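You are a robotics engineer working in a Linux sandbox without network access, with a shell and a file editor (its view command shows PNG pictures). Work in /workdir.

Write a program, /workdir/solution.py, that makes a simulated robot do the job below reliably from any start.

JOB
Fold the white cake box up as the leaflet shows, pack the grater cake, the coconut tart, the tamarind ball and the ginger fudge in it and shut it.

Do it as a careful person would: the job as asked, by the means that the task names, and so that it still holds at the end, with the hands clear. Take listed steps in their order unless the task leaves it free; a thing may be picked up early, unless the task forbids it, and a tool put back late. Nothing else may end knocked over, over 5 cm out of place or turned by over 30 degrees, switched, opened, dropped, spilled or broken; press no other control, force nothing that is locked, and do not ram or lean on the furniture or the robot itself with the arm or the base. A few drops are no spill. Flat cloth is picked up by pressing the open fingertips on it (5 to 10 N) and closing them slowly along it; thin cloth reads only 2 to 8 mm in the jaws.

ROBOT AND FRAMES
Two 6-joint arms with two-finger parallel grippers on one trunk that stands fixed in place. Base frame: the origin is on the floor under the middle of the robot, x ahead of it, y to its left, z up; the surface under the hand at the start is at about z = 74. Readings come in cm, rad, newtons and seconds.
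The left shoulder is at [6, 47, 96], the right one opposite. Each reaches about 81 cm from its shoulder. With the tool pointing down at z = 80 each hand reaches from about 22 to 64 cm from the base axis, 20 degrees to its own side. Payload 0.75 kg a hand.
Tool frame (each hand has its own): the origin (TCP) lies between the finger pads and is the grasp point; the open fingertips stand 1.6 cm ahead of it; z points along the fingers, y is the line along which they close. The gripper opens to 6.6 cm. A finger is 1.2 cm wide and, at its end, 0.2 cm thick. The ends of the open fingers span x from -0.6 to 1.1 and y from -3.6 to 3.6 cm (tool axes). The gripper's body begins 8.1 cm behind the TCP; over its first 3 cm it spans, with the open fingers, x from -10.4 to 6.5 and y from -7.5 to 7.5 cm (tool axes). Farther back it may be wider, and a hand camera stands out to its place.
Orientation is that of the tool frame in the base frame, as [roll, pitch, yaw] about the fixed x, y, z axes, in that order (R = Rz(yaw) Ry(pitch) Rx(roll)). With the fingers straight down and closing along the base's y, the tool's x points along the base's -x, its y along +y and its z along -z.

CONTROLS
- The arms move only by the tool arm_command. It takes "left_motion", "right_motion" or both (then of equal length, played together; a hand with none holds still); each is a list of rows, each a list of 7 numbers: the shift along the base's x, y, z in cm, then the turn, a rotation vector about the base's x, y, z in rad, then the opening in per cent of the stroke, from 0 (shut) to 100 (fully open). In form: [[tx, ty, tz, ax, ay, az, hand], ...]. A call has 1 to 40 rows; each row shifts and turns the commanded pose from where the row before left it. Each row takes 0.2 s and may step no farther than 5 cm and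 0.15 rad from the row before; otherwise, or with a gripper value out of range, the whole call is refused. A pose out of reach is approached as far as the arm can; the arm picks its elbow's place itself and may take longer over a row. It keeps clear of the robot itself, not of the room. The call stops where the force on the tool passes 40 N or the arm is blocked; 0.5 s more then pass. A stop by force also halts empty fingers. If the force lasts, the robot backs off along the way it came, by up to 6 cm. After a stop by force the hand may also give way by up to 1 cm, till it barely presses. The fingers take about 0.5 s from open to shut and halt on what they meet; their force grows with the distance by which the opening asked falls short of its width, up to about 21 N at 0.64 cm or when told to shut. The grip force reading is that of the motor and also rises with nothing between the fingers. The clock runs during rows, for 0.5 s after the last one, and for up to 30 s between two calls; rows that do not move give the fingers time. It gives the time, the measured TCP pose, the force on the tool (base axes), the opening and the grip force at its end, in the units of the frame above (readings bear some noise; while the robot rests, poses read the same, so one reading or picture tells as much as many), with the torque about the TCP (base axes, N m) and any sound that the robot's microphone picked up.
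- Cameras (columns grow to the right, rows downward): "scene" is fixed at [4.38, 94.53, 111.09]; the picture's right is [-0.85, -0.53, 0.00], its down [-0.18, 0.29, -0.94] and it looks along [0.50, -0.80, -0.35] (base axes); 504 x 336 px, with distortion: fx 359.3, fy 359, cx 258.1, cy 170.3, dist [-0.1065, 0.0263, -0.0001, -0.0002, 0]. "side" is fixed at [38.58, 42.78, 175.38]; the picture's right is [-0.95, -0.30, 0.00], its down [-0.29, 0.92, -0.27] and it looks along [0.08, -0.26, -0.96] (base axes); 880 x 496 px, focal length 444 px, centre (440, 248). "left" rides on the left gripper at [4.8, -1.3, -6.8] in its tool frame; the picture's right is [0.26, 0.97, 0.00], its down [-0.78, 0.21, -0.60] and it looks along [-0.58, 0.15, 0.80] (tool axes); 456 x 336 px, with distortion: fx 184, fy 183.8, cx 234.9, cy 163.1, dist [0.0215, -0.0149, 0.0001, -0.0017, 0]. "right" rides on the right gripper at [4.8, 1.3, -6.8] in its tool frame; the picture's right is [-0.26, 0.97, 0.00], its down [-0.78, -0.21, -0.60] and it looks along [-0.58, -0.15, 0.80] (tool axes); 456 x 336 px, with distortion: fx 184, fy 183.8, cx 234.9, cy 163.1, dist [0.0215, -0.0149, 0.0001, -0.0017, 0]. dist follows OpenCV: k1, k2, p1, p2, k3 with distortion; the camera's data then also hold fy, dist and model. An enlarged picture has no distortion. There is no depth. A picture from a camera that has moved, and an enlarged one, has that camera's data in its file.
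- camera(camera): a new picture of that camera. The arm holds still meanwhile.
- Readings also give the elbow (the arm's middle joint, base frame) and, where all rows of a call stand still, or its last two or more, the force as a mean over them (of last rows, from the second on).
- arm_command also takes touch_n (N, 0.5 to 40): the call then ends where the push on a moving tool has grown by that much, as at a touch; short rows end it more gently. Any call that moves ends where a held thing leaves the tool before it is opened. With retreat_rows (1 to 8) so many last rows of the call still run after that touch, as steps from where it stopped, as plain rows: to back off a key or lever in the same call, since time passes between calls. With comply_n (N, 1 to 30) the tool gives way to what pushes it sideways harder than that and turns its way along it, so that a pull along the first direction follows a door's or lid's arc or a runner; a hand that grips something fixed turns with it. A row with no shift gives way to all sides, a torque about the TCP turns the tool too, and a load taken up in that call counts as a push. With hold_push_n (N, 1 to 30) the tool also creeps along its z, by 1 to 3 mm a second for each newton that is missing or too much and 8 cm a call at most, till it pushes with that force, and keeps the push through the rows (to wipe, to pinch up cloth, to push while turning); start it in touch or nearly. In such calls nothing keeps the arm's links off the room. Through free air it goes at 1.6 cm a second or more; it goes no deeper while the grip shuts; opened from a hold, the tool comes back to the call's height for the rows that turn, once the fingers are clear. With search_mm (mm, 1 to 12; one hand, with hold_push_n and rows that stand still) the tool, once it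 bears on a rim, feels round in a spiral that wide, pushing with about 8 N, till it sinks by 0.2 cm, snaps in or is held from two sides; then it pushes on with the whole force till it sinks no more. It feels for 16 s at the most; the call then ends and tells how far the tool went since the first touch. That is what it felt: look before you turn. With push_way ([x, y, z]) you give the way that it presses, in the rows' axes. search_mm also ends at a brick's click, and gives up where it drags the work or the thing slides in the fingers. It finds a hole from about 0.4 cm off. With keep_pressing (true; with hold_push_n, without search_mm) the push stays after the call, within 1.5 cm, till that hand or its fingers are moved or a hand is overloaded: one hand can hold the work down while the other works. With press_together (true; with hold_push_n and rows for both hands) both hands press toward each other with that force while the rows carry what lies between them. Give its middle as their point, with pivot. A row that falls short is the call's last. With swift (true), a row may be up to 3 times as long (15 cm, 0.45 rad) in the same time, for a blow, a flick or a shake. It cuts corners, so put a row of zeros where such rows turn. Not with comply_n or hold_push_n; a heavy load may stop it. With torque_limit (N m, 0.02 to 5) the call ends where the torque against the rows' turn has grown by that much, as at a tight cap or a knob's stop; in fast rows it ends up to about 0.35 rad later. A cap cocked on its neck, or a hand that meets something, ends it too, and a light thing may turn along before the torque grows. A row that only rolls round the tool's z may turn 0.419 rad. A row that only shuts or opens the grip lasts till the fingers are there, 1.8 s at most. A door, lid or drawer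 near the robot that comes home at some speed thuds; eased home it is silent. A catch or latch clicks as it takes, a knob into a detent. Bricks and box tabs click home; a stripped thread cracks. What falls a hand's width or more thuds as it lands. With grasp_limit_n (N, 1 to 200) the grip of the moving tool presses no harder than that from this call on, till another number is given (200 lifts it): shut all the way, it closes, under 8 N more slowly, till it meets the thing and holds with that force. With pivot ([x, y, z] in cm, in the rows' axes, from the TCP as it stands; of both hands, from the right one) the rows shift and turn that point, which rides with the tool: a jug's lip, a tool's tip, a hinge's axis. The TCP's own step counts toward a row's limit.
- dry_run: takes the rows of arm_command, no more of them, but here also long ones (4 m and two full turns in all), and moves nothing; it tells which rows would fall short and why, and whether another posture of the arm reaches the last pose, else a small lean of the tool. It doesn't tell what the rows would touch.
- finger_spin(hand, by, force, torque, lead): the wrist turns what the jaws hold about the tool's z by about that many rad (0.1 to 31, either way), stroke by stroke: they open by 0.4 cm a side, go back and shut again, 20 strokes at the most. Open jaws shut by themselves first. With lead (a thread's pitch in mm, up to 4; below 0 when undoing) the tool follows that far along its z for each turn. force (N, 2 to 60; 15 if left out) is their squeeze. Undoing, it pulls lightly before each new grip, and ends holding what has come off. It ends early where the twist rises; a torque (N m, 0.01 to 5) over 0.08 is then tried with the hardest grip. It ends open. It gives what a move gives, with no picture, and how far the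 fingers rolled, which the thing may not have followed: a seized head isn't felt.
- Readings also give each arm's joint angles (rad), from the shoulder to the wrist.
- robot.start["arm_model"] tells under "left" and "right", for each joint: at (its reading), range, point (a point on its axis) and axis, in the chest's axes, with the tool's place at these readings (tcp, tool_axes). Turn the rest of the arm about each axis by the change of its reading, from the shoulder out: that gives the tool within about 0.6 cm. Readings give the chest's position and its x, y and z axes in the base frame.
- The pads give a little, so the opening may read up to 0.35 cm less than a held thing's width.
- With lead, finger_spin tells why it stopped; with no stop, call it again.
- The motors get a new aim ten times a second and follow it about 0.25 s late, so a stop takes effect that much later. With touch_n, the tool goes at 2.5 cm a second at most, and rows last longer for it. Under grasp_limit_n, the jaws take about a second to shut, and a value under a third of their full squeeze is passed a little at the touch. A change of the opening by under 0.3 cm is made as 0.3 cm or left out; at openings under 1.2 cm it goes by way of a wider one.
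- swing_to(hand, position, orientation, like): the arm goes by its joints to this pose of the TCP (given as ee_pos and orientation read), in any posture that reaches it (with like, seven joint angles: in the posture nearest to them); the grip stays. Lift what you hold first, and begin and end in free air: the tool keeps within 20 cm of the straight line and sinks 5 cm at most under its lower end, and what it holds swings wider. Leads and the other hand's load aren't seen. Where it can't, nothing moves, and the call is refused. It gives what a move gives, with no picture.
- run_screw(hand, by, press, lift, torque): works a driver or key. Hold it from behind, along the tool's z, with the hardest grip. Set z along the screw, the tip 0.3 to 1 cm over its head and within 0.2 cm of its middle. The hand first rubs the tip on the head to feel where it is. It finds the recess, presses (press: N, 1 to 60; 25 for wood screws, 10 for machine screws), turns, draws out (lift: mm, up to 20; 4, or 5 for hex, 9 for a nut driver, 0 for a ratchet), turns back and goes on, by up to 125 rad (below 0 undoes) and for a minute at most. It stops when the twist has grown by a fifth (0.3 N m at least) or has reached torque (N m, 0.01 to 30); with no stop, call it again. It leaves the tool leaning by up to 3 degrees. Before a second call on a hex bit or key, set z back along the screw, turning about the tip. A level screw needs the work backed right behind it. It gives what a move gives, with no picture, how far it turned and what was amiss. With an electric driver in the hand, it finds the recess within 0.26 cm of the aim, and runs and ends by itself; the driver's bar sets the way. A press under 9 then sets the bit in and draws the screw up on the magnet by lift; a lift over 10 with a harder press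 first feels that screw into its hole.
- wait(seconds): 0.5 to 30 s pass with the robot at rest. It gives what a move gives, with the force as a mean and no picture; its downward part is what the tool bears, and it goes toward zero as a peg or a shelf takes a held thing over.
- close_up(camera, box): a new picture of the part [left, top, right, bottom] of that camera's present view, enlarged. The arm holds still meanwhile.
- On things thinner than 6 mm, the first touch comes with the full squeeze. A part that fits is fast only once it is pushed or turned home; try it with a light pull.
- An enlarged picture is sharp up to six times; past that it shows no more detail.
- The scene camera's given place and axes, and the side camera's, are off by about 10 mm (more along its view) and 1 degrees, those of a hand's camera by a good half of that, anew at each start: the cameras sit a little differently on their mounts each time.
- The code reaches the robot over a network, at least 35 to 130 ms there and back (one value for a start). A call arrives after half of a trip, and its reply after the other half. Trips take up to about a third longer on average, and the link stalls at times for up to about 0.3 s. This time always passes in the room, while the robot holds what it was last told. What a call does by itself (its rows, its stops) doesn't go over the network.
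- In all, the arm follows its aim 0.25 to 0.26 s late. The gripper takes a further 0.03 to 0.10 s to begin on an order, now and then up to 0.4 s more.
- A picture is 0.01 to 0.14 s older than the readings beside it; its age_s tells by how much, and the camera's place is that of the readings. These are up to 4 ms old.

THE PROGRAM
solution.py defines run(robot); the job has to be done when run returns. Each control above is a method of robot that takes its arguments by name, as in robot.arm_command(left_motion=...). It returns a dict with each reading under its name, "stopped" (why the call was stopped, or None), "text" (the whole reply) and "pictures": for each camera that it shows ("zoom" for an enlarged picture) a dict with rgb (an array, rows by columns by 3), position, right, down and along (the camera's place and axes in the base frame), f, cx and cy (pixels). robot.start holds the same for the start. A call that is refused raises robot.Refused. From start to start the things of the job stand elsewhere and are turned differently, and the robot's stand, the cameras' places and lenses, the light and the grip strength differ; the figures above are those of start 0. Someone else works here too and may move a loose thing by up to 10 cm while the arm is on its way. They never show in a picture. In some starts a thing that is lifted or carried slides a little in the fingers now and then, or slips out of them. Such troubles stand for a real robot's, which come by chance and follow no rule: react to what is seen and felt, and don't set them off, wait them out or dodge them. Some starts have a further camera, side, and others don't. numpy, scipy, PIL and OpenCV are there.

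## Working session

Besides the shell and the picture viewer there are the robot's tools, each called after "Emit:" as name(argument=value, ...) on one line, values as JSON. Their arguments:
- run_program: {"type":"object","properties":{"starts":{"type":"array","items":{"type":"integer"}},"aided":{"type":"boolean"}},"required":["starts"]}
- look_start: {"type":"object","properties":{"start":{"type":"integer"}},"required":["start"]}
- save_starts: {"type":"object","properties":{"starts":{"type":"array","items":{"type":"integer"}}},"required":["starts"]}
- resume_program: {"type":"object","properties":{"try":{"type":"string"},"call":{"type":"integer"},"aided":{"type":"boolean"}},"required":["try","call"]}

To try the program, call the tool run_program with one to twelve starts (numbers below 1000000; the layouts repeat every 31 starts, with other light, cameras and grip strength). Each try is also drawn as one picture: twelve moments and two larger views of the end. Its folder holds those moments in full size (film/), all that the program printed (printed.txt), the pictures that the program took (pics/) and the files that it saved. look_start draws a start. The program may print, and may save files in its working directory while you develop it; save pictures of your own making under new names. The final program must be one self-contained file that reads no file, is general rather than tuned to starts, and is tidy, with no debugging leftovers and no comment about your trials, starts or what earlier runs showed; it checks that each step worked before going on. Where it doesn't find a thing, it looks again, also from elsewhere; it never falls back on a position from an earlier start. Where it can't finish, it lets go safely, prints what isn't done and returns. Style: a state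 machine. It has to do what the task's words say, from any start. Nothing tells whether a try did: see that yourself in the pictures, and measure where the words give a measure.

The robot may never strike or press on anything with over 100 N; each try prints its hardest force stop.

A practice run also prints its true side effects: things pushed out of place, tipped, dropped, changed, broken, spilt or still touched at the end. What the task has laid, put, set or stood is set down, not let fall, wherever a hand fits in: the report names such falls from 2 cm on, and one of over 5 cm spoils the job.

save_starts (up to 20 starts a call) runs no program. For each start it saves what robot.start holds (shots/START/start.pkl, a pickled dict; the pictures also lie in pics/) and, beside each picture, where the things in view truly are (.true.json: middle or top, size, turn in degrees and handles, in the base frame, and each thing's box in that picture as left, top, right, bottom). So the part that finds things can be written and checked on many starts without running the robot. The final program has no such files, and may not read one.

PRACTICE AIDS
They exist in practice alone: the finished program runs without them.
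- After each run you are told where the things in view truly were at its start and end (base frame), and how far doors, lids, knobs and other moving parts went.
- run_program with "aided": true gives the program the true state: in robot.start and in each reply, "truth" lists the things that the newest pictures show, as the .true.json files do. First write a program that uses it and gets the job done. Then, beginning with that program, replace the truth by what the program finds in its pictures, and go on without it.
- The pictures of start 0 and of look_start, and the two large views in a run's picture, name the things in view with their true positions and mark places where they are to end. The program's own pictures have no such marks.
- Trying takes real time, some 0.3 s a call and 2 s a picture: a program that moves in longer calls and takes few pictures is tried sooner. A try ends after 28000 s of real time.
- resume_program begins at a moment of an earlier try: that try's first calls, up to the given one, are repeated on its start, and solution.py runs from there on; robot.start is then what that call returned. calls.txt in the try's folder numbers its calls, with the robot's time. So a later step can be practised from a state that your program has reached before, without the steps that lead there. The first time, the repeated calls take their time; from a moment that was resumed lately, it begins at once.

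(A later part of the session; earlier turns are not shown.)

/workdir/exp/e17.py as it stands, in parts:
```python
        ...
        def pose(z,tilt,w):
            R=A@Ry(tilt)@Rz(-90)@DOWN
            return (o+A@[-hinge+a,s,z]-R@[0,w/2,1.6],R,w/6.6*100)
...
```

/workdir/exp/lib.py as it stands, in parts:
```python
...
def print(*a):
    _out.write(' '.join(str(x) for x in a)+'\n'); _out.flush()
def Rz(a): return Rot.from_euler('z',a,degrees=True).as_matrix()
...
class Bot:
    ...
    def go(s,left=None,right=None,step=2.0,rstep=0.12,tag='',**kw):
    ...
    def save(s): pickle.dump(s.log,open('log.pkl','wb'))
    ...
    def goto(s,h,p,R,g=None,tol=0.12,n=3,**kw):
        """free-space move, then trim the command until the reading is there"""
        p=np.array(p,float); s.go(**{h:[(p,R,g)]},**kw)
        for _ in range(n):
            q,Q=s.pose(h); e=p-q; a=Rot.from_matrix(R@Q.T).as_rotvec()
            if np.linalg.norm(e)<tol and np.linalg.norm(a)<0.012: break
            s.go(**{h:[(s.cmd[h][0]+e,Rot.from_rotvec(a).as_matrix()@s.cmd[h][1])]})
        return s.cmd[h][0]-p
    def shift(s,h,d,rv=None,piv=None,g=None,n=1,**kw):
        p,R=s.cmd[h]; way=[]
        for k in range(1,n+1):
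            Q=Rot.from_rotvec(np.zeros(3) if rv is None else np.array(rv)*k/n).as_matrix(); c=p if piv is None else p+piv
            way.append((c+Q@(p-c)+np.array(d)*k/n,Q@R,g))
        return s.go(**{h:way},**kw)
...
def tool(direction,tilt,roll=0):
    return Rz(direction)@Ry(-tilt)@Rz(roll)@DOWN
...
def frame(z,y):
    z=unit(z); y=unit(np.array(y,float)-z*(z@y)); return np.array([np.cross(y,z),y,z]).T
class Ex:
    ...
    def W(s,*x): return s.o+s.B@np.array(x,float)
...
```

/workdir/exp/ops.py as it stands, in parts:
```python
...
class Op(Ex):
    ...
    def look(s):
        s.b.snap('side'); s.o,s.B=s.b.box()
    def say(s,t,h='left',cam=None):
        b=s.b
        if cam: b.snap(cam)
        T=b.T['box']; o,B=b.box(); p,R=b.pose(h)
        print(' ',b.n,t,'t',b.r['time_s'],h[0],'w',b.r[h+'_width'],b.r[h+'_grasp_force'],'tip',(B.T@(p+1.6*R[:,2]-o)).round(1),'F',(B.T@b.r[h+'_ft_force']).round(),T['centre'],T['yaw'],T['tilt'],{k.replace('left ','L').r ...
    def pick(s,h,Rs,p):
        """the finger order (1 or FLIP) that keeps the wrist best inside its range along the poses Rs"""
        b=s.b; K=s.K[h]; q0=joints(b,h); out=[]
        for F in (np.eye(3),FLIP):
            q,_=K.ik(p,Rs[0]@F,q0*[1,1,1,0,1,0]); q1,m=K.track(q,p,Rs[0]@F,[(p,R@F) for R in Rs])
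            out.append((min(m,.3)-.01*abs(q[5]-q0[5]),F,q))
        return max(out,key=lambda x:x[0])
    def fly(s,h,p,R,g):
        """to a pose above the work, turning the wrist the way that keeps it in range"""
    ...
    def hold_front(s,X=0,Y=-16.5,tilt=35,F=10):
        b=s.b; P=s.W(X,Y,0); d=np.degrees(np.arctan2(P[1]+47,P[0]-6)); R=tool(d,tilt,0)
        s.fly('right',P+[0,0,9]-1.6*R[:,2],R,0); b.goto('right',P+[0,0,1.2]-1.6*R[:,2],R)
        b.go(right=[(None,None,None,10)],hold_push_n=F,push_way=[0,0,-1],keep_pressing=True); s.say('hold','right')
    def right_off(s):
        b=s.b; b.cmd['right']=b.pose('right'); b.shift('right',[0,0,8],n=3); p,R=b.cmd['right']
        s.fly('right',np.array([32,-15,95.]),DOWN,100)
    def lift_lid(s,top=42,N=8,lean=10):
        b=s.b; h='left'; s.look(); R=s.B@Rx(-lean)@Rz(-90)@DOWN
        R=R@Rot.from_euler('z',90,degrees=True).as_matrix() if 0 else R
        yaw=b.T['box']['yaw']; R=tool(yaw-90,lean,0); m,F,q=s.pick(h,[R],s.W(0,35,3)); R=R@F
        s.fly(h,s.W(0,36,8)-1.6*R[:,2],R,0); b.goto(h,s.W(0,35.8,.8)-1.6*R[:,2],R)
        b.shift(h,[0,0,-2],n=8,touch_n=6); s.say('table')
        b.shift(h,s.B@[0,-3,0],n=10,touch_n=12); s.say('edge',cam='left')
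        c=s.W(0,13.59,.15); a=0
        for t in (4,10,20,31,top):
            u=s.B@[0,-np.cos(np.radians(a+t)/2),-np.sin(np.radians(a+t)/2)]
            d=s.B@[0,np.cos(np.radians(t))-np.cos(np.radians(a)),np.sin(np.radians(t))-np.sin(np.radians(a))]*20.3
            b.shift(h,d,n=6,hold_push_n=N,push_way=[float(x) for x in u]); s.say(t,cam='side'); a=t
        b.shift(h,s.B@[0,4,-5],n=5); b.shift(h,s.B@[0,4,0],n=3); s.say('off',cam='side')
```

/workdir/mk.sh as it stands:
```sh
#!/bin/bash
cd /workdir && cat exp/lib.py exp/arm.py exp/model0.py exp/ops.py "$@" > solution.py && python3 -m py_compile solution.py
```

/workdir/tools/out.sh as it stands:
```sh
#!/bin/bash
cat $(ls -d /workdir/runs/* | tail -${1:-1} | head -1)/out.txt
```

```bash
cd /workdir && tools/out.sh
```

```text
12 drag t 10.7 w 0.0 p [ -0.4 -15.2   5. ] F [-2.2, 1.2, -5.6] [40.0, 25.2, 74.2] 18.0 0 {}
25 drag t 24.3 w 0.0 p [-0.4 31.6  6.5] F [-2.8, -0.1, -6.6] [42.8, 26.2, 74.2] 14.0 0 {}
36 drag t 36.1 w 0.0 p [ -0.4 -15.7   5. ] F [-2.1, 2.1, -5.4] [41.5, 26.2, 74.2] 12.0 0 {}
  44 hold t 48.6 r w 0.0 16.8 tip [ -0.2 -16.6   1.3] F [-2. -2. 12.] [41.8, 26.7, 74.2] 13.0 0 
51  left t 57.4 p [33.59 61.8  75.55] err [-0.5  -0.55  1.71] rerr [0.09 0.15 0.06] F [-4.0, -0.1, 2.7] w 0.0 16.4 stopped in row 6 (left hand): the force on the tool changed by as much as was asked; the commanded pose now lies on the row's line, as far along as the tool got
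  51 table t 57.4 l w 0.0 16.4 tip [-0.1 35.8 -0. ] F [-4.  1.  3.] [41.8, 26.7, 74.2] 13.0 0 
52  left t 59.1 p [33.85 61.4  75.55] err [-0.41  2.52  0.  ] rerr [ 0.39 -0.14  0.21] F [-2.2, -1.9, 0.5] w 0.0 16.4 stopped in row 5 (left hand): the force on the tool changed by as much as was asked; the commanded pose now lies on the row's line, as far along as the tool got
  53 edge t 59.1 l w 0.0 16.4 tip [ 0.  35.2 -0. ] F [-3. -1.  0.] [41.8, 26.8, 74.2] 13.0 0 {}
  55 4 t 60.9 l w 0.0 16.7 tip [-0.  33.5  0.9] F [ 8.  3. -7.] [41.8, 26.8, 74.1] 13.0 0 {}
  57 10 t 62.8 l w 0.0 16.1 tip [ 0.1 31.3  2.7] F [ 9.  3. -7.] [41.8, 26.8, 74.1] 13.0 0 {}
  59 20 t 64.6 l w 0.0 16.5 tip [ 0.1 28.5  5.7] F [ 8.  1. -6.] [41.8, 26.8, 74.1] 13.0 0 {}
  61 31 t 66.4 l w 0.0 16.4 tip [-0.3 25.   8.1] F [ 1.  1. -8.] [41.8, 26.8, 74.1] 13.0 0 {}
  63 42 t 68.3 l w 0.0 16.1 tip [-0.5 21.1  9.9] F [-2.  1. -8.] [41.8, 26.8, 74.1] 13.0 0 {}
  66 off t 71.1 l w 0.0 16.4 tip [-0.1 28.7  5.9] F [-8. -2.  1.] [41.8, 26.8, 74.1] 13.0 0 {}
  69 end t 75.5 l w 0.0 16.2 tip [-0.2 29.3  5.9] F [-7. -2.  2.] [41.6, 26.2, 74.2] 12.0 0 {}
```

```bash
cd /workdir && python3 - <<'EOF'
s=open('exp/ops.py').read()
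i=s.index('    def lift_lid')
s=s[:i]+'''    def lift_lid(s,top=42,over=1.3,lean=10):
        b=s.b; h='left'; s.look()
        yaw=b.T['box']['yaw']; R=tool(yaw-90,lean,0); m,F,q=s.pick(h,[R],s.W(0,35,3)); R=R@F
        s.fly(h,s.W(0,36,8)-1.6*R[:,2],R,0); b.goto(h,s.W(0,35.8,.8)-1.6*R[:,2],R)
        b.shift(h,[0,0,-1.1],n=4); s.say('table')
        b.shift(h,s.B@[0,-1.4,0],n=4); s.say('near')
        for k in range(3): b.shift(h,s.B@[0,-over/3-.15,0],n=2); s.say('edge',cam='left' if k==2 else None)
        a=0
        for t in (4,10,20,31,top):
            d=s.B@[0,np.cos(np.radians(t))-np.cos(np.radians(a)),np.sin(np.radians(t))-np.sin(np.radians(a))]*(20.3-over)
            b.shift(h,d,n=5); s.say(t,cam='side'); a=t
        b.shift(h,s.B@[0,4,-5],n=5); b.shift(h,s.B@[0,4,0],n=3); s.say('off',cam='side')
'''
open('exp/ops.py','w').write(s)
EOF
cat > exp/e19.py <<'EOF'
def run(robot):
    e=Op(robot); b=e.b
    e.hold_front(); e.lift_lid(); e.right_off(); e.say('end',cam='side')
    b.save()
EOF
./mk.sh exp/e19.py; sed -n 34,42p runs/033_start0/calls.txt
```

```text
34 34.9 s arm_command
35 36.1 s arm_command
36 36.1 s close_up
37 36.2 s camera
38 39.8 s arm_command
39 42.4 s arm_command
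40 43.7 s arm_command
41 44.5 s arm_command
42 45.3 s arm_command
```

Emit:
resume_program(try="033_start0", call=38, aided=true)

```text
start 0: the program ran to its end; ended at 77 s after 35 calls; force stops 0; side effects: none; picture: runs/034_start0/film.png
truly, at the start (base frame, cm): white cake box middle [41.0, 19.8, 74.1], turned 17.0 degrees; grater cake middle [45.0, -8.2, 75.5], turned -69.0 degrees; white cake box inside top [41.0, 19.9, 74.3], turned 17.0 degrees; coconut tart middle [47.3, -15.9, 75.4], turned -73.0 degrees; tamarind ball middle [53.0, -5.7, 75.7], turned -73.0 degrees; ginger fudge middle [55.4, -13.4, 75.4], turned 7.0 degrees; white cake box left side middle [30.9, 16.7, 74.1], turned to 0.0 degrees (shut 90.0, open 0.0); white cake box left front ear middle [34.1, 5.9, 74.1], turned to -0.0 degrees (shut 90.0, open 0.0); white cake box front wall middle [44.2, 9.1, 74.1], turned to -0.0 degrees (shut 90.0, open 0.0); white cake box wall top middle [45.0, 6.4, 74.1], turned to -0.0 degrees (shut 90.0, open 0.0); white cake box left back ear middle [27.7, 27.3, 74.1], turned to 0.0 degrees (shut 90.0, open 0.0); cooling tray middle [50.2, -10.8, 74.6], turned -73.0 degrees; white cake box inner wall middle [45.8, 3.8, 74.1], turned to 0.0 degrees (shut 90.0, open 0.0); white cake box back wall middle [37.9, 30.4, 74.1], turned to -0.0 degrees (shut 90.0, open 0.0); white cake box right side middle [51.2, 22.8, 74.1], turned to 0.0 degrees (shut 90.0, open 0.0); white cake box right front ear middle [54.4, 12.0, 74.1], turned to -0.0 degrees (shut 90.0, open 0.0)
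truly, at the end (base frame, cm): white cake box middle [42.1, 25.7, 74.2], turned 12.0 degrees; grater cake middle [45.0, -8.2, 75.5], turned -69.0 degrees; white cake box inside top [42.1, 25.9, 74.3], turned 12.0 degrees; coconut tart middle [47.3, -15.9, 75.4], turned -73.0 degrees; tamarind ball middle [53.0, -5.7, 75.7], turned -73.0 degrees; ginger fudge middle [55.4, -13.4, 75.4], turned 7.0 degrees; white cake box lid flap middle [35.7, 56.9, 74.2], turned to -0.0 degrees (shut 90.0, open 0.0); white cake box lid middle [37.8, 47.0, 74.2], turned to 0.0 degrees (shut 90.0, open 0.0); white cake box left lid wing middle [28.3, 45.4, 74.2], turned to 0.1 degrees (shut 90.0, open 0.0); white cake box right lid wing middle [47.1, 49.2, 74.2], turned to 0.1 degrees (shut 90.0, open 0.0); cooling tray middle [50.2, -10.8, 74.6], turned -73.0 degrees; white cake box back wall middle [39.9, 36.6, 74.2], turned to -0.0 degrees (shut 90.0, open 0.0); white cake box left back ear middle [29.5, 34.4, 74.2], turned to 0.0 degrees (shut 90.0, open 0.0); white cake box right back ear middle [50.3, 38.7, 74.2], turned to 0.1 degrees (shut 90.0, open 0.0); white cake box left front ear middle [34.0, 12.5, 74.2], turned to 0.1 degrees (shut 90.0, open 0.0); white cake box inner wall middle [45.4, 9.4, 74.1], turned to 0.0 degrees (shut 90.0, open 0.0)
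truly, parts that move: white cake box left side turns from 90 (shut) to 0 (open) degrees: 0 at the start, 0 to 0.1 on the way, 0.1 at the end; white cake box left front ear turns from 90 (shut) to 0 (open) degrees: -0 at the start, -0 to 0.1 on the way, 0.1 at the end; white cake box front wall turns from 90 (shut) to 0 (open) degrees: -0 at the start, -0 to -0 on the way, 0 at the end; white cake box wall top turns from 90 (shut) to 0 (open) degrees: -0 at the start, -0.2 to -0 on the way, -0 at the end; white cake box left back ear turns from 90 (shut) to 0 (open) degrees: 0 at the start, 0 to 0.1 on the way, 0 at the end; white cake box inner wall turns from 90 (shut) to 0 (open) degrees: 0 at the start, 0 to 0.2 on the way, 0 at the end; white cake box back wall turns from 90 (shut) to 0 (open) degrees: -0 at the start, -0 to -0 on the way, -0 at the end; white cake box right side turns from 90 (shut) to 0 (open) degrees: 0 at the start, 0 to 0 on the way, 0 at the end
```

```bash
cd /workdir && tools/out.sh
```

```text
  7 hold t 48.7 r w 0.0 16.6 tip [ -0.3 -16.7   1.3] F [-11. -12.  13.] [41.8, 26.7, 74.2] 13.0 0 
  14 table t 57.1 l w 0.0 16.6 tip [-0.1 35.8 -0. ] F [-0.  1. 11.] [41.8, 26.7, 74.2] 13.0 0 
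  15 near t 58.5 l w 0.0 16.4 tip [-0.  35.6 -0. ] F [ 2. 16. 13.] [41.8, 26.8, 74.2] 13.0 0 
  16 edge t 59.5 l w 0.0 16.4 tip [ 0.1 35.1 -0. ] F [ 2. 17. 13.] [41.8, 26.8, 74.2] 13.0 0 
  17 edge t 60.4 l w 0.0 15.8 tip [ 0.  34.7 -0. ] F [ 6. 15. 11.] [42.2, 26.6, 74.2] 13.0 0 
  19 edge t 61.4 l w 0.0 16.8 tip [-0.1 34.7 -0. ] F [ 8. 17. 10.] [42.5, 26.2, 74.2] 13.0 0 {}
  21 4 t 63.0 l w 0.0 16.1 tip [-1.  33.7  0.3] F [ 8.  4. -6.] [42.6, 26.0, 74.1] 13.0 0 {}
  23 10 t 64.6 l w 0.0 16.6 tip [-1.1 33.3  2.2] F [ 7.  3. -6.] [42.6, 26.0, 74.1] 13.0 0 {}
  25 20 t 66.3 l w 0.0 16.6 tip [-1.3 32.4  5.2] F [ 3.  2. -7.] [42.6, 26.0, 74.1] 13.0 0 {}
  27 31 t 67.9 l w 0.0 16.5 tip [-1.5 30.8  8.4] F [-2.  1. -7.] [42.6, 26.0, 74.1] 13.0 0 {}
  29 42 t 69.5 l w 0.0 16.4 tip [-1.4 28.6 11.4] F [-1.  1. -7.] [42.6, 26.0, 74.1] 13.0 0 {}
  32 off t 72.4 l w 0.0 16.7 tip [-1.1 36.3  7.3] F [-9. -4.  1.] [42.6, 26.0, 74.1] 13.0 0 {}
  35 end t 76.9 l w 0.0 16.3 tip [-1.1 36.6  7.3] F [-6. -4.  1.] [42.1, 25.7, 74.2] 12.0 0 {}
```

```bash
cd /workdir && grep -l "'lid'" runs/0[012]*/out.txt runs/0[012]*/printed.txt 2>/dev/null; grep -l "33.8\|34\.\|35\b" exp/e*.py; ls exp
```

```text
runs/012_start0/printed.txt
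exp/e12.py
exp/e16.py
exp/e2.py
exp/e4.py
exp/e5.py
exp/e6.py
exp/e8.py
arm.py
e1.py
e10.py
e11.py
e12.py
e13.py
e14.py
e15.py
e16.py
e17.py
e18.py
e19.py
e2.py
e3.py
e4.py
e5.py
e6.py
e7.py
e8.py
e9.py
kin.py
lib.py
model0.py
ops.py
```

```bash
cd /workdir && cut -c1-230 runs/012_start0/printed.txt | head -40; cat exp/e6.py | head -40
```

```text
1  left t 3.4 p [30.32 53.29 93.45] err [-0.28 -0.51  0.72] rerr [-0.71 -0.1   0.68] F [-4.5, -7.0, 0.0] w 6.6 0.1 
2  left t 9.8 p [30.68 52.61 80.46] err [-0.22 -0.24  0.73] rerr [-0.91 -0.04  0.8 ] F [-1.5, -0.5, 4.1] w 6.6 0.0 
2  right t 9.8 p [42.13 16.16 79.43] err [-0.34 -0.38 -0.27] rerr [-1.83  1.86  0.8 ] F [-8.8, -11.8, 5.5] w 6.6 0.0 
3  right t 12.2 p [42.76 17.06 78.58] err [0.29 0.52 3.38] rerr [1.19 0.09 0.61] F [-9.3, -12.4, 20.0] w 6.39 0.0 
4  left t 14.1 p [30.53 52.47 77.6 ] err [-0.37 -0.38  0.97] rerr [-1.25  0.09  0.63] F [-4.9, -4.0, 6.2] w 6.6 0.0 
    [-1.46 33.92 -0.14] {} [41.7, 20.8, 74.1]
5  left t 15.5 p [31.23 52.48 77.52] err [0.04 0.59 0.89] rerr [-0.85 -0.58  1.88] F [1.0, 15.3, 7.4] w 6.46 0.0 
    [-0.74 33.74 -0.22] {} [41.7, 20.8, 74.1]
6  left t 16.5 p [31.46 52.25 77.5 ] err [0.12 0.84 0.87] rerr [-0.62 -0.74  2.17] F [0.6, 18.4, 8.6] w 6.46 0.0 
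    [-0.71 33.71 -0.24] {} [41.9, 20.6, 74.1]
7  left t 17.6 p [31.67 51.93 77.53] err [0.19 1.   0.9 ] rerr [-0.45 -0.87  2.4 ] F [-0.2, 19.9, 7.5] w 6.49 0.1 
    [-0.3  33.77 -0.21] {} [42.3, 20.3, 74.1]
8  left t 18.8 p [31.77 51.52 77.54] err [0.14 1.07 0.91] rerr [-0.27 -1.06  2.51] F [-0.6, 21.4, 8.9] w 6.49 0.0 
    [ 0.08 33.74 -0.2 ] {} [42.6, 20.0, 74.1]
9  left t 19.7 p [32.02 51.12 77.55] err [0.25 1.14 0.92] rerr [-0.13 -1.13  2.51] F [-1.1, 22.3, 8.6] w 6.49 0.2 
    [ 0.04 33.76 -0.18] {} [42.9, 19.6, 74.1]
10  left t 20.7 p [32.18 50.63 77.56] err [0.26 1.13 0.93] rerr [-0.18 -1.15  2.62] F [-2.0, 22.4, 9.9] w 6.53 0.0 
    [-0.03 33.68 -0.17] {'left side': 0.5} [43.1, 19.2, 74.1]
    [-0.03 33.68 -0.17] {'left side': 0.5} [43.1, 19.2, 74.1]
12  left t 21.9 p [31.95 50.41 77.62] err [0.03 0.91 0.39] rerr [-0.08 -0.75  2.11] F [0.0, 20.2, -5.6] w 6.6 0.1 
    [ 0.19 33.69 -0.11] {'left side': 0.5} [43.2, 19.1, 74.1]
13  left t 22.9 p [31.85 50.35 77.88] err [-0.07  0.85  0.15] rerr [ 0.16 -0.37  2.  ] F [1.2, 17.4, -8.1] w 6.6 0.1 
    [ 0.06 33.69  0.15] {'lid flap': 2.6, 'left side': 0.5} [43.2, 19.1, 74.1]
14  left t 23.9 p [31.83 50.31 78.32] err [-0.09  0.81  0.09] rerr [ 0.18 -0.24  1.88] F [0.6, 17.3, -9.5] w 6.6 0.1 
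    [ 0.02 33.67  0.59] {'lid flap': 3.2, 'left side': 0.5, 'lid': 1.1} [43.2, 19.1, 74.1]
15  left t 24.8 p [31.86 50.31 78.82] err [-0.06  0.81  0.09] rerr [ 0.18 -0.24  1.88] F [0.8, 16.2, -7.5] w 6.6 0.2 
    [ 0.05 33.66  1.09] {'lid flap': 4.3, 'left side': 0.5, 'lid': 2.4} [43.2, 19.1, 74.1]
16  left t 25.8 p [31.88 50.28 79.3 ] err [-0.04  0.78  0.07] rerr [ 0.04 -0.17  1.88] F [-1.2, 17.1, -7.7] w 6.6 0.1 
    [ 0.05 33.61  1.57] {'lid flap': 5.5, 'left side': 0.5, 'lid': 3.6} [43.2, 19.1, 74.1]
17  left t 27.1 p [31.88 50.16 80.39] err [-0.04  0.66  0.16] rerr [ 0.02 -0.3   1.83] F [1.6, 15.6, -6.9] w 6.6 0.1 
    [ 0.01 33.5   2.66] {'lid flap': 5.7, 'left side': 0.5, 'lid': 6.3} [43.2, 19.1, 74.1]
    [ 0.01 33.5   2.66] {'lid flap': 5.7, 'left side': 0.5, 'lid': 6.3} [43.2, 19.1, 74.1]
def run(robot):
    b=Bot(robot); o,B=b.box()
    W=lambda x,y,z:o+B@[x,y,z]
    for tilt in (55,35,0):
      for y in (15,30,45):
        R=Ry(-tilt)@Rz(90)@DOWN
        r=b.dry('left',[((50,y,90),R),((50,y,75),R)]+[((x,y,75),R) for x in range(48,18,-2)])
        print(tilt,y,r['text'][:200].replace('\n','|'))
    def pose(d,c,s,z,tilt,w,g=None):
        A=B@Rz(d); R=A@Ry(tilt)@Rz(-90)@DOWN
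        return (o+A@[c,s,z]-R@[0,w/2,1.6],R,w/6.6*100 if g is None else g)
    def rep(t,part):
        p,R=b.pose('left'); w=b.r['left_width']; o2,B2=b.box()
        print(b.n,t,'w',w,b.r['left_grasp_force'],'in',B2.T@(p+R@[0,w/2,1.6]-o2),'out',B2.T@(p+R@[0,-w/2,1.6]-o2),'F',B.T@b.r['left_ft_force'],b.T[part]['now'])
    def look(): b.zoom('side',W(0,3,1),20)
    for d,c,s,F,z,part,hold in((0,-7.2,0,200,-1.0,'left side',0),(0,-7.2,0,12,-1,'left side',3),(-90,-7.7,-10,12,-1,'left back ear',0)):
        t0=-5
        b.go(left=[pose(d,c,s,6,t0,6.6)],step=3,grasp_limit_n=F); look(); o,B=b.box()
        b.go(left=[pose(d,c,s,1.5,t0,6.6)])
        b.go(left=[pose(d,c,s,z,t0,6.6)],step=.5); rep('',part)
        w=6.2 if d else 5.85
        b.go(left=[pose(d,c,s,z,t0,w,g=0)+(1,)]); rep('',part)
        for t in range(-3,60,3):
            b.go(left=[pose(d,c,s,z,t,w,g=0)+(2,)],step=1,rstep=.13); look(); rep(t,part)
            if b.r['left_width']<4.5: break
            if hold and t>=hold:
                for k in range(3): robot.wait(seconds=8); look(); rep('wait',part)
                break
        b.go(left=[pose(d,c,s,3,t,w,g=0)+(1,)]); b.go(left=[pose(d,c,s,5,t,6.6)+(1,)]);look(); rep('end',part)
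    b.save()
```

```bash
cd /workdir && python3 - <<'EOF'
s=open('exp/ops.py').read()
i=s.index('    def lift_lid')
s=s[:i]+'''    def low(s,h):
        p,R=s.b.pose(h); w=s.b.r[h+'_width']; return p+R@[0,-np.sign(R[2,1])*w/2,1.6]
    def lift_lid(s,top=42,over=1.8,lean=30):
        b=s.b; h='left'; s.look()
        yaw=b.T['box']['yaw']; R=tool(yaw-90,lean,90); m,F,q=s.pick(h,[R],s.W(0,35,3)); R=R@F
        lo=R@[0,-np.sign(R[2,1])*3.3,1.6]
        def say(t,cam=None): s.say('%s low %s'%(t,(s.B.T@(s.low(h)-s.o)).round(2)),cam=cam)
        s.fly(h,s.W(0,35.3,7)-lo,R,100); b.goto(h,s.W(0,35.1,.8)-lo,R)
        b.shift(h,[0,0,-1.0],n=4); say('table')
        b.shift(h,s.B@[0,-1.27,0],n=4); say('near')
        for k in range(3): b.shift(h,s.B@[0,-over/3,0],n=2); say('edge',cam='left' if k==2 else None)
        a=0
        for t in (4,10,20,31,top):
            d=s.B@[0,np.cos(np.radians(t))-np.cos(np.radians(a)),np.sin(np.radians(t))-np.sin(np.radians(a))]*19.3
            b.shift(h,d,n=5); say(t,cam='side'); a=t
        b.shift(h,s.B@[0,4,-5],n=5); b.shift(h,s.B@[0,5,0],n=3); say('off',cam='side')
'''
open('exp/ops.py','w').write(s)
EOF
sed -i 's/e.hold_front();/e.hold_front(F=15);/' exp/e19.py; ./mk.sh exp/e19.py
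```

```text
(no output)
```

Emit:
resume_program(try="033_start0", call=38, aided=true)

```text
start 0: the program ran to its end; ended at 75 s after 35 calls; force stops 0; side effects: none; picture: runs/035_start0/film.png
truly, at the start (base frame, cm): white cake box middle [41.0, 19.8, 74.1], turned 17.0 degrees; grater cake middle [45.0, -8.2, 75.5], turned -69.0 degrees; white cake box inside top [41.0, 19.9, 74.3], turned 17.0 degrees; coconut tart middle [47.3, -15.9, 75.4], turned -73.0 degrees; tamarind ball middle [53.0, -5.7, 75.7], turned -73.0 degrees; ginger fudge middle [55.4, -13.4, 75.4], turned 7.0 degrees; white cake box left side middle [30.9, 16.7, 74.1], turned to 0.0 degrees (shut 90.0, open 0.0); white cake box left front ear middle [34.1, 5.9, 74.1], turned to -0.0 degrees (shut 90.0, open 0.0); white cake box front wall middle [44.2, 9.1, 74.1], turned to -0.0 degrees (shut 90.0, open 0.0); white cake box wall top middle [45.0, 6.4, 74.1], turned to -0.0 degrees (shut 90.0, open 0.0); white cake box left back ear middle [27.7, 27.3, 74.1], turned to 0.0 degrees (shut 90.0, open 0.0); cooling tray middle [50.2, -10.8, 74.6], turned -73.0 degrees; white cake box inner wall middle [45.8, 3.8, 74.1], turned to 0.0 degrees (shut 90.0, open 0.0); white cake box back wall middle [37.9, 30.4, 74.1], turned to -0.0 degrees (shut 90.0, open 0.0); white cake box right side middle [51.2, 22.8, 74.1], turned to 0.0 degrees (shut 90.0, open 0.0); white cake box right front ear middle [54.4, 12.0, 74.1], turned to -0.0 degrees (shut 90.0, open 0.0)
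truly, at the end (base frame, cm): white cake box middle [41.7, 26.1, 74.2], turned 12.0 degrees; grater cake middle [45.0, -8.2, 75.5], turned -69.0 degrees; white cake box inside top [41.7, 26.3, 74.3], turned 12.0 degrees; coconut tart middle [47.3, -15.9, 75.4], turned -73.0 degrees; tamarind ball middle [53.0, -5.7, 75.7], turned -73.0 degrees; ginger fudge middle [55.4, -13.4, 75.4], turned 7.0 degrees; white cake box lid flap middle [35.0, 57.2, 74.7], turned to 14.6 degrees (shut 90.0, open 0.0); white cake box lid middle [37.1, 47.4, 74.1], turned to 0.0 degrees (shut 90.0, open 0.0); white cake box right lid wing middle [46.5, 49.7, 74.2], turned to 0.1 degrees (shut 90.0, open 0.0); white cake box left lid wing middle [27.7, 45.7, 74.2], turned to 0.2 degrees (shut 90.0, open 0.0); white cake box back wall middle [39.4, 37.0, 74.1], turned to 0.0 degrees (shut 90.0, open 0.0); cooling tray middle [50.2, -10.8, 74.6], turned -73.0 degrees; white cake box right back ear middle [49.7, 39.2, 74.2], turned to 0.1 degrees (shut 90.0, open 0.0); white cake box left back ear middle [29.0, 34.7, 74.2], turned to 0.0 degrees (shut 90.0, open 0.0); white cake box left front ear middle [33.7, 12.9, 74.2], turned to 0.1 degrees (shut 90.0, open 0.0); white cake box inner wall middle [45.2, 9.9, 74.1], turned to 0.0 degrees (shut 90.0, open 0.0)
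truly, parts that move: white cake box left side turns from 90 (shut) to 0 (open) degrees: 0 at the start, 0 to 0.1 on the way, 0.1 at the end; white cake box left front ear turns from 90 (shut) to 0 (open) degrees: -0 at the start, -0 to 0.1 on the way, 0.1 at the end; white cake box front wall turns from 90 (shut) to 0 (open) degrees: -0 at the start, -0 to -0 on the way, -0 at the end; white cake box wall top turns from 90 (shut) to 0 (open) degrees: -0 at the start, -0.1 to -0 on the way, -0 at the end; white cake box left back ear turns from 90 (shut) to 0 (open) degrees: 0 at the start, 0 to 0 on the way, 0 at the end; white cake box inner wall turns from 90 (shut) to 0 (open) degrees: 0 at the start, 0 to 0.1 on the way, 0 at the end; white cake box back wall turns from 90 (shut) to 0 (open) degrees: -0 at the start, -0 to -0 on the way, 0 at the end; white cake box right side turns from 90 (shut) to 0 (open) degrees: 0 at the start, 0 to 0 on the way, 0 at the end
```

```bash
cd /workdir && tools/out.sh
```

```text
  7 hold t 48.7 r w 0.0 16.6 tip [ -0.2 -16.7   1.3] F [-6. -7. 16.] [41.9, 27.0, 74.1] 13.0 0 
  14 table low [ 0.09 35.16 -0.  ] t 55.1 l w 6.6 0.1 tip [ 0.1 32.3  1.6] F [-4. -2.  5.] [41.9, 27.0, 74.1] 13.0 0 
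  15 near low [ 0.47 34.64 -0.07] t 56.5 l w 6.6 0.1 tip [ 0.5 31.8  1.5] F [ 5. 12.  8.] [41.9, 27.0, 74.1] 13.0 0 
  16 edge low [ 0.52 34.18 -0.05] t 57.5 l w 6.6 0.0 tip [ 0.5 31.3  1.6] F [ 5. 12.  8.] [41.9, 27.0, 74.1] 13.0 0 
  17 edge low [ 0.57 33.93 -0.07] t 58.4 l w 6.6 0.0 tip [ 0.6 31.   1.5] F [ 6. 15.  7.] [41.9, 27.0, 74.1] 13.0 0 
  19 edge low [ 0.7  33.8  -0.05] t 59.4 l w 6.6 0.4 tip [ 0.5 30.9  1.5] F [ 6. 20.  7.] [42.1, 27.0, 74.2] 13.0 0 {}
  21 4 low [ 0.54 33.58  0.71] t 61.0 l w 6.6 0.1 tip [ 0.8 30.9  2.3] F [ 8. 18. -6.] [42.2, 26.8, 74.1] 14.0 0 {}
  23 10 low [ 0.59 33.4   2.66] t 62.6 l w 6.6 0.9 tip [ 0.9 30.7  4.2] F [ 8. 18. -5.] [42.2, 26.8, 74.1] 14.0 0 {'lid flap': 3, 'lid': 7}
  25 20 low [ 0.37 31.32  5.81] t 64.3 l w 6.6 0.1 tip [ 0.6 28.8  7.4] F [ 8.  3. -4.] [42.2, 26.7, 74.2] 14.0 0 {'lid flap': 15}
  27 31 low [ 0.09 29.45  8.97] t 65.9 l w 6.6 0.1 tip [ 0.3 26.9 10.6] F [ 3.  1. -6.] [42.2, 26.7, 74.2] 14.0 0 {'lid flap': 15}
  29 42 low [-0.12 27.2  11.8 ] t 67.6 l w 6.6 0.1 tip [ 0.1 24.6 13.4] F [-2. -0. -7.] [42.2, 26.8, 74.2] 14.0 0 {'lid flap': 15}
  32 off low [ 0.25 35.83  7.67] t 70.4 l w 6.6 0.1 tip [ 0.6 33.2  9.3] F [-8. -5.  0.] [42.2, 26.8, 74.2] 14.0 0 {'lid flap': 15}
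  35 end t 74.8 l w 6.6 0.1 tip [ 0.1 33.9  9.3] F [-6. -3.  1.] [41.7, 26.1, 74.2] 12.0 0 {'lid flap': 15}
```

```bash
cd /workdir && python3 - <<'EOF'
s=open('exp/ops.py').read()
s=s.replace("def lift_lid(s,top=42,over=1.8,lean=30):","def lift_lid(s,top=42,over=1.5,lean=20,N=4):")
s=s.replace("for t in (4,10,20,31,top):","for t in (3,7,12,18,25,33,top):")
s=s.replace("*19.3\n            b.shift(h,d,n=5); say(t,cam='side'); a=t","*20.2\n            u=s.B@[0,-np.cos(np.radians(a+t)/2),-np.sin(np.radians(a+t)/2)]\n            b.shift(h,d,n=6,hold_push_n=N,push_way=[float(x) for x in u]); say(t,cam='side'); a=t")
open('exp/ops.py','w').write(s)
EOF
./mk.sh exp/e19.py
```

```text
(no output)
```

Emit:
resume_program(try="033_start0", call=38, aided=true)

```text
start 0: the program ran to its end; ended at 80 s after 39 calls; force stops 0; side effects: none; picture: runs/036_start0/film.png
truly, at the start (base frame, cm): white cake box middle [41.0, 19.8, 74.1], turned 17.0 degrees; grater cake middle [45.0, -8.2, 75.5], turned -69.0 degrees; white cake box inside top [41.0, 19.9, 74.3], turned 17.0 degrees; coconut tart middle [47.3, -15.9, 75.4], turned -73.0 degrees; tamarind ball middle [53.0, -5.7, 75.7], turned -73.0 degrees; ginger fudge middle [55.4, -13.4, 75.4], turned 7.0 degrees; white cake box left side middle [30.9, 16.7, 74.1], turned to 0.0 degrees (shut 90.0, open 0.0); white cake box left front ear middle [34.1, 5.9, 74.1], turned to -0.0 degrees (shut 90.0, open 0.0); white cake box front wall middle [44.2, 9.1, 74.1], turned to -0.0 degrees (shut 90.0, open 0.0); white cake box wall top middle [45.0, 6.4, 74.1], turned to -0.0 degrees (shut 90.0, open 0.0); white cake box left back ear middle [27.7, 27.3, 74.1], turned to 0.0 degrees (shut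 90.0, open 0.0); cooling tray middle [50.2, -10.8, 74.6], turned -73.0 degrees; white cake box inner wall middle [45.8, 3.8, 74.1], turned to 0.0 degrees (shut 90.0, open 0.0); white cake box back wall middle [37.9, 30.4, 74.1], turned to -0.0 degrees (shut 90.0, open 0.0); white cake box right side middle [51.2, 22.8, 74.1], turned to 0.0 degrees (shut 90.0, open 0.0); white cake box right front ear middle [54.4, 12.0, 74.1], turned to -0.0 degrees (shut 90.0, open 0.0)
truly, at the end (base frame, cm): white cake box middle [41.7, 26.1, 74.2], turned 12.0 degrees; grater cake middle [45.0, -8.2, 75.5], turned -69.0 degrees; white cake box inside top [41.6, 26.3, 74.3], turned 12.0 degrees; coconut tart middle [47.3, -15.9, 75.4], turned -73.0 degrees; tamarind ball middle [53.0, -5.7, 75.7], turned -73.0 degrees; ginger fudge middle [55.4, -13.4, 75.4], turned 7.0 degrees; white cake box lid flap middle [35.1, 57.1, 77.2], turned to 1.2 degrees (shut 90.0, open 0.0); white cake box lid middle [37.2, 47.3, 75.5], turned to 10.1 degrees (shut 90.0, open 0.0); white cake box right lid wing middle [46.5, 49.6, 75.5], turned to 0.1 degrees (shut 90.0, open 0.0); white cake box left lid wing middle [27.7, 45.6, 75.5], turned to 0.1 degrees (shut 90.0, open 0.0); cooling tray middle [50.2, -10.8, 74.6], turned -73.0 degrees; white cake box back wall middle [39.4, 37.0, 74.2], turned to -1.0 degrees (shut 90.0, open 0.0); white cake box right back ear middle [49.8, 39.2, 74.2], turned to 0.2 degrees (shut 90.0, open 0.0); white cake box left back ear middle [29.0, 34.8, 74.2], turned to 0.1 degrees (shut 90.0, open 0.0); white cake box left front ear middle [33.6, 12.9, 74.2], turned to 0.2 degrees (shut 90.0, open 0.0); white cake box inner wall middle [45.1, 9.8, 74.2], turned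 to -0.0 degrees (shut 90.0, open 0.0)
truly, parts that move: white cake box left side turns from 90 (shut) to 0 (open) degrees: 0 at the start, 0 to 0.1 on the way, 0.1 at the end; white cake box left front ear turns from 90 (shut) to 0 (open) degrees: -0 at the start, -0 to 0.2 on the way, 0.2 at the end; white cake box front wall turns from 90 (shut) to 0 (open) degrees: -0 at the start, -0 to 0.2 on the way, 0.2 at the end; white cake box wall top turns from 90 (shut) to 0 (open) degrees: -0 at the start, -0.1 to -0 on the way, 0 at the end; white cake box left back ear turns from 90 (shut) to 0 (open) degrees: 0 at the start, 0 to 0.1 on the way, 0.1 at the end; white cake box inner wall turns from 90 (shut) to 0 (open) degrees: 0 at the start, 0 to 0.2 on the way, -0 at the end; white cake box back wall turns from 90 (shut) to 0 (open) degrees: -0 at the start, -1 to -0 on the way, -1 at the end; white cake box right side turns from 90 (shut) to 0 (open) degrees: 0 at the start, 0 to 0 on the way, 0 at the end
```

```bash
cd /workdir && tools/out.sh
```

```text
  7 hold t 48.7 r w 0.0 16.6 tip [ -0.2 -16.7   1.3] F [-7. -8. 16.] [41.9, 27.0, 74.2] 13.0 0 
  14 table low [-0.   34.96 -0.02] t 55.1 l w 6.56 0.1 tip [-0.  31.9  1.1] F [-8. -2. 10.] [41.9, 27.0, 74.1] 13.0 0 
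  15 near low [ 0.08 34.9  -0.02] t 56.5 l w 6.6 0.4 tip [ 0.1 31.8  1.1] F [-3. 14. 15.] [41.9, 27.0, 74.1] 13.0 0 
  16 edge low [ 0.39 34.3  -0.02] t 57.5 l w 6.6 0.2 tip [ 0.4 31.1  1.1] F [ 1. 13. 14.] [41.9, 27.1, 74.1] 13.0 0 
  17 edge low [ 0.5  34.   -0.03] t 58.4 l w 6.6 0.5 tip [ 0.4 30.8  1.1] F [ 2. 14. 10.] [42.0, 27.1, 74.2] 13.0 0 
  19 edge low [ 0.53 33.96 -0.02] t 59.4 l w 6.6 0.4 tip [ 0.4 30.8  1.1] F [ 2. 19. 10.] [42.0, 27.1, 74.1] 13.0 0 {}
  21 3 low [ 0.13 33.92  0.16] t 61.3 l w 6.6 0.9 tip [ 0.7 30.8  1.3] F [ 2.  9. -6.] [41.9, 27.0, 74.1] 14.0 0 {}
  23 7 low [ 0.08 33.88  1.52] t 63.2 l w 6.6 0.9 tip [ 0.6 30.8  2.6] F [ 2.  9. -6.] [41.9, 27.0, 74.1] 14.0 0 {'lid': 3}
  25 12 low [ 0.05 33.75  3.31] t 65.0 l w 6.6 0.6 tip [ 0.6 30.6  4.4] F [ 2. 10. -6.] [41.9, 27.0, 74.1] 14.0 0 {'lid': 6}
  27 18 low [-0.04 33.35  5.37] t 66.9 l w 6.6 0.2 tip [ 0.5 30.2  6.5] F [-2. 12. -6.] [41.9, 27.0, 74.1] 14.0 0 {'lid flap': 3, 'lid': 12}
  29 25 low [-0.05 32.52  7.69] t 68.7 l w 6.6 0.0 tip [ 0.6 29.4  8.8] F [-2.  9. -3.] [41.8, 27.0, 74.1] 14.0 0 {'lid flap': 7, 'lid': 21}
  31 33 low [ 0.01 31.32 10.23] t 70.5 l w 6.6 0.7 tip [ 0.5 28.2 11.3] F [-4. 13. -1.] [41.9, 27.0, 74.1] 14.0 0 {'lid flap': 8, 'lid': 29}
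  33 42 low [ 0.08 29.48 12.88] t 72.4 l w 6.6 0.4 tip [ 0.6 26.4 14. ] F [-3. 11.  2.] [41.9, 27.0, 74.1] 14.0 0 {'lid flap': 10, 'lid': 38}
  36 off low [ 0.08 36.9   8.26] t 75.2 l w 6.6 0.1 tip [-0.  33.8  9.4] F [-8. -4.  0.] [42.0, 27.0, 74.2] 13.0 0 {'lid': 9}
  39 end t 79.6 l w 6.6 0.1 tip [-0.  34.8  9.4] F [-6. -4.  1.] [41.7, 26.1, 74.2] 12.0 0 {'lid': 10}
```

```bash
cd /workdir && cat >> exp/ops.py <<'EOF'
    def lean(s,d,tau,sig=0):
        """fingers close across the hinge of the flap that lies toward -x of the frame turned by d; tau>0 points inward"""
        t,g=np.radians([tau,sig]); A=s.B@Rz(d)
        return frame(A@[np.cos(g)*np.sin(t),np.sin(g),-np.cos(g)*np.cos(t)],A@[np.cos(t),0,np.sin(t)])
    def hold_base(s,X=-3,Y=2,F=10):
        b=s.b; R=s.lean(0,0); m,Fl,q=s.pick('left',[R],s.W(X,Y,2)); R=R@Fl
        s.fly('left',s.W(X,Y,11),R,0); b.goto('left',s.W(X,Y,2.8),R)
        b.go(left=[(None,None,None,8)],hold_push_n=F,keep_pressing=True); s.say('hold')
    def lift_front(s,X=-3,tau=35,sig=-8,over=1.8,N=5,top=35):
        b=s.b; h='right'; s.look(); R=s.lean(90,tau,sig); m,F,q=s.pick(h,[R],s.W(X,-17,3)); R=R@F; print('margin',m)
        lo=R@[0,-np.sign(R[2,1])*3.3,1.6]
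        def say(t,cam=None): s.say('%s low %s'%(t,(s.B.T@(s.low(h)-s.o)).round(2)),h,cam=cam)
        s.fly(h,s.W(X,-20.5,8)-lo,R,100); b.goto(h,s.W(X,-20.3,2)-lo,R); say('over')
        b.go(right=[(None,None,None,10)],hold_push_n=4,push_way=[0,0,-1]); say('table')
        b.shift(h,s.B@[0,1.4,0],n=4); say('near')
        for k in range(3): b.shift(h,s.B@[0,over/3,0],n=2); say('edge',cam='right' if k==2 else None)
        a=0
        for t in (5,12,20,28,top):
            d=s.B@[0,-np.cos(np.radians(t))+np.cos(np.radians(a)),np.sin(np.radians(t))-np.sin(np.radians(a))]*10.2
            u=s.B@[0,np.cos(np.radians(a+t)/2),-np.sin(np.radians(a+t)/2)]
            b.shift(h,d,n=6,hold_push_n=N,push_way=[float(x) for x in u]); say(t,cam='side'); a=t
        b.shift(h,s.B@[0,-5,0],n=5); say('off',cam='side')
EOF
cat > exp/e20.py <<'EOF'
def run(robot):
    e=Op(robot); b=e.b
    b.shift('left',[0,0,8],n=3); e.hold_base(); e.lift_front()
    b.save()
EOF
./mk.sh exp/e20.py; tail -2 runs/036_start0/calls.txt
```

```text
76 79.6 s arm_command
77 79.7 s camera
```

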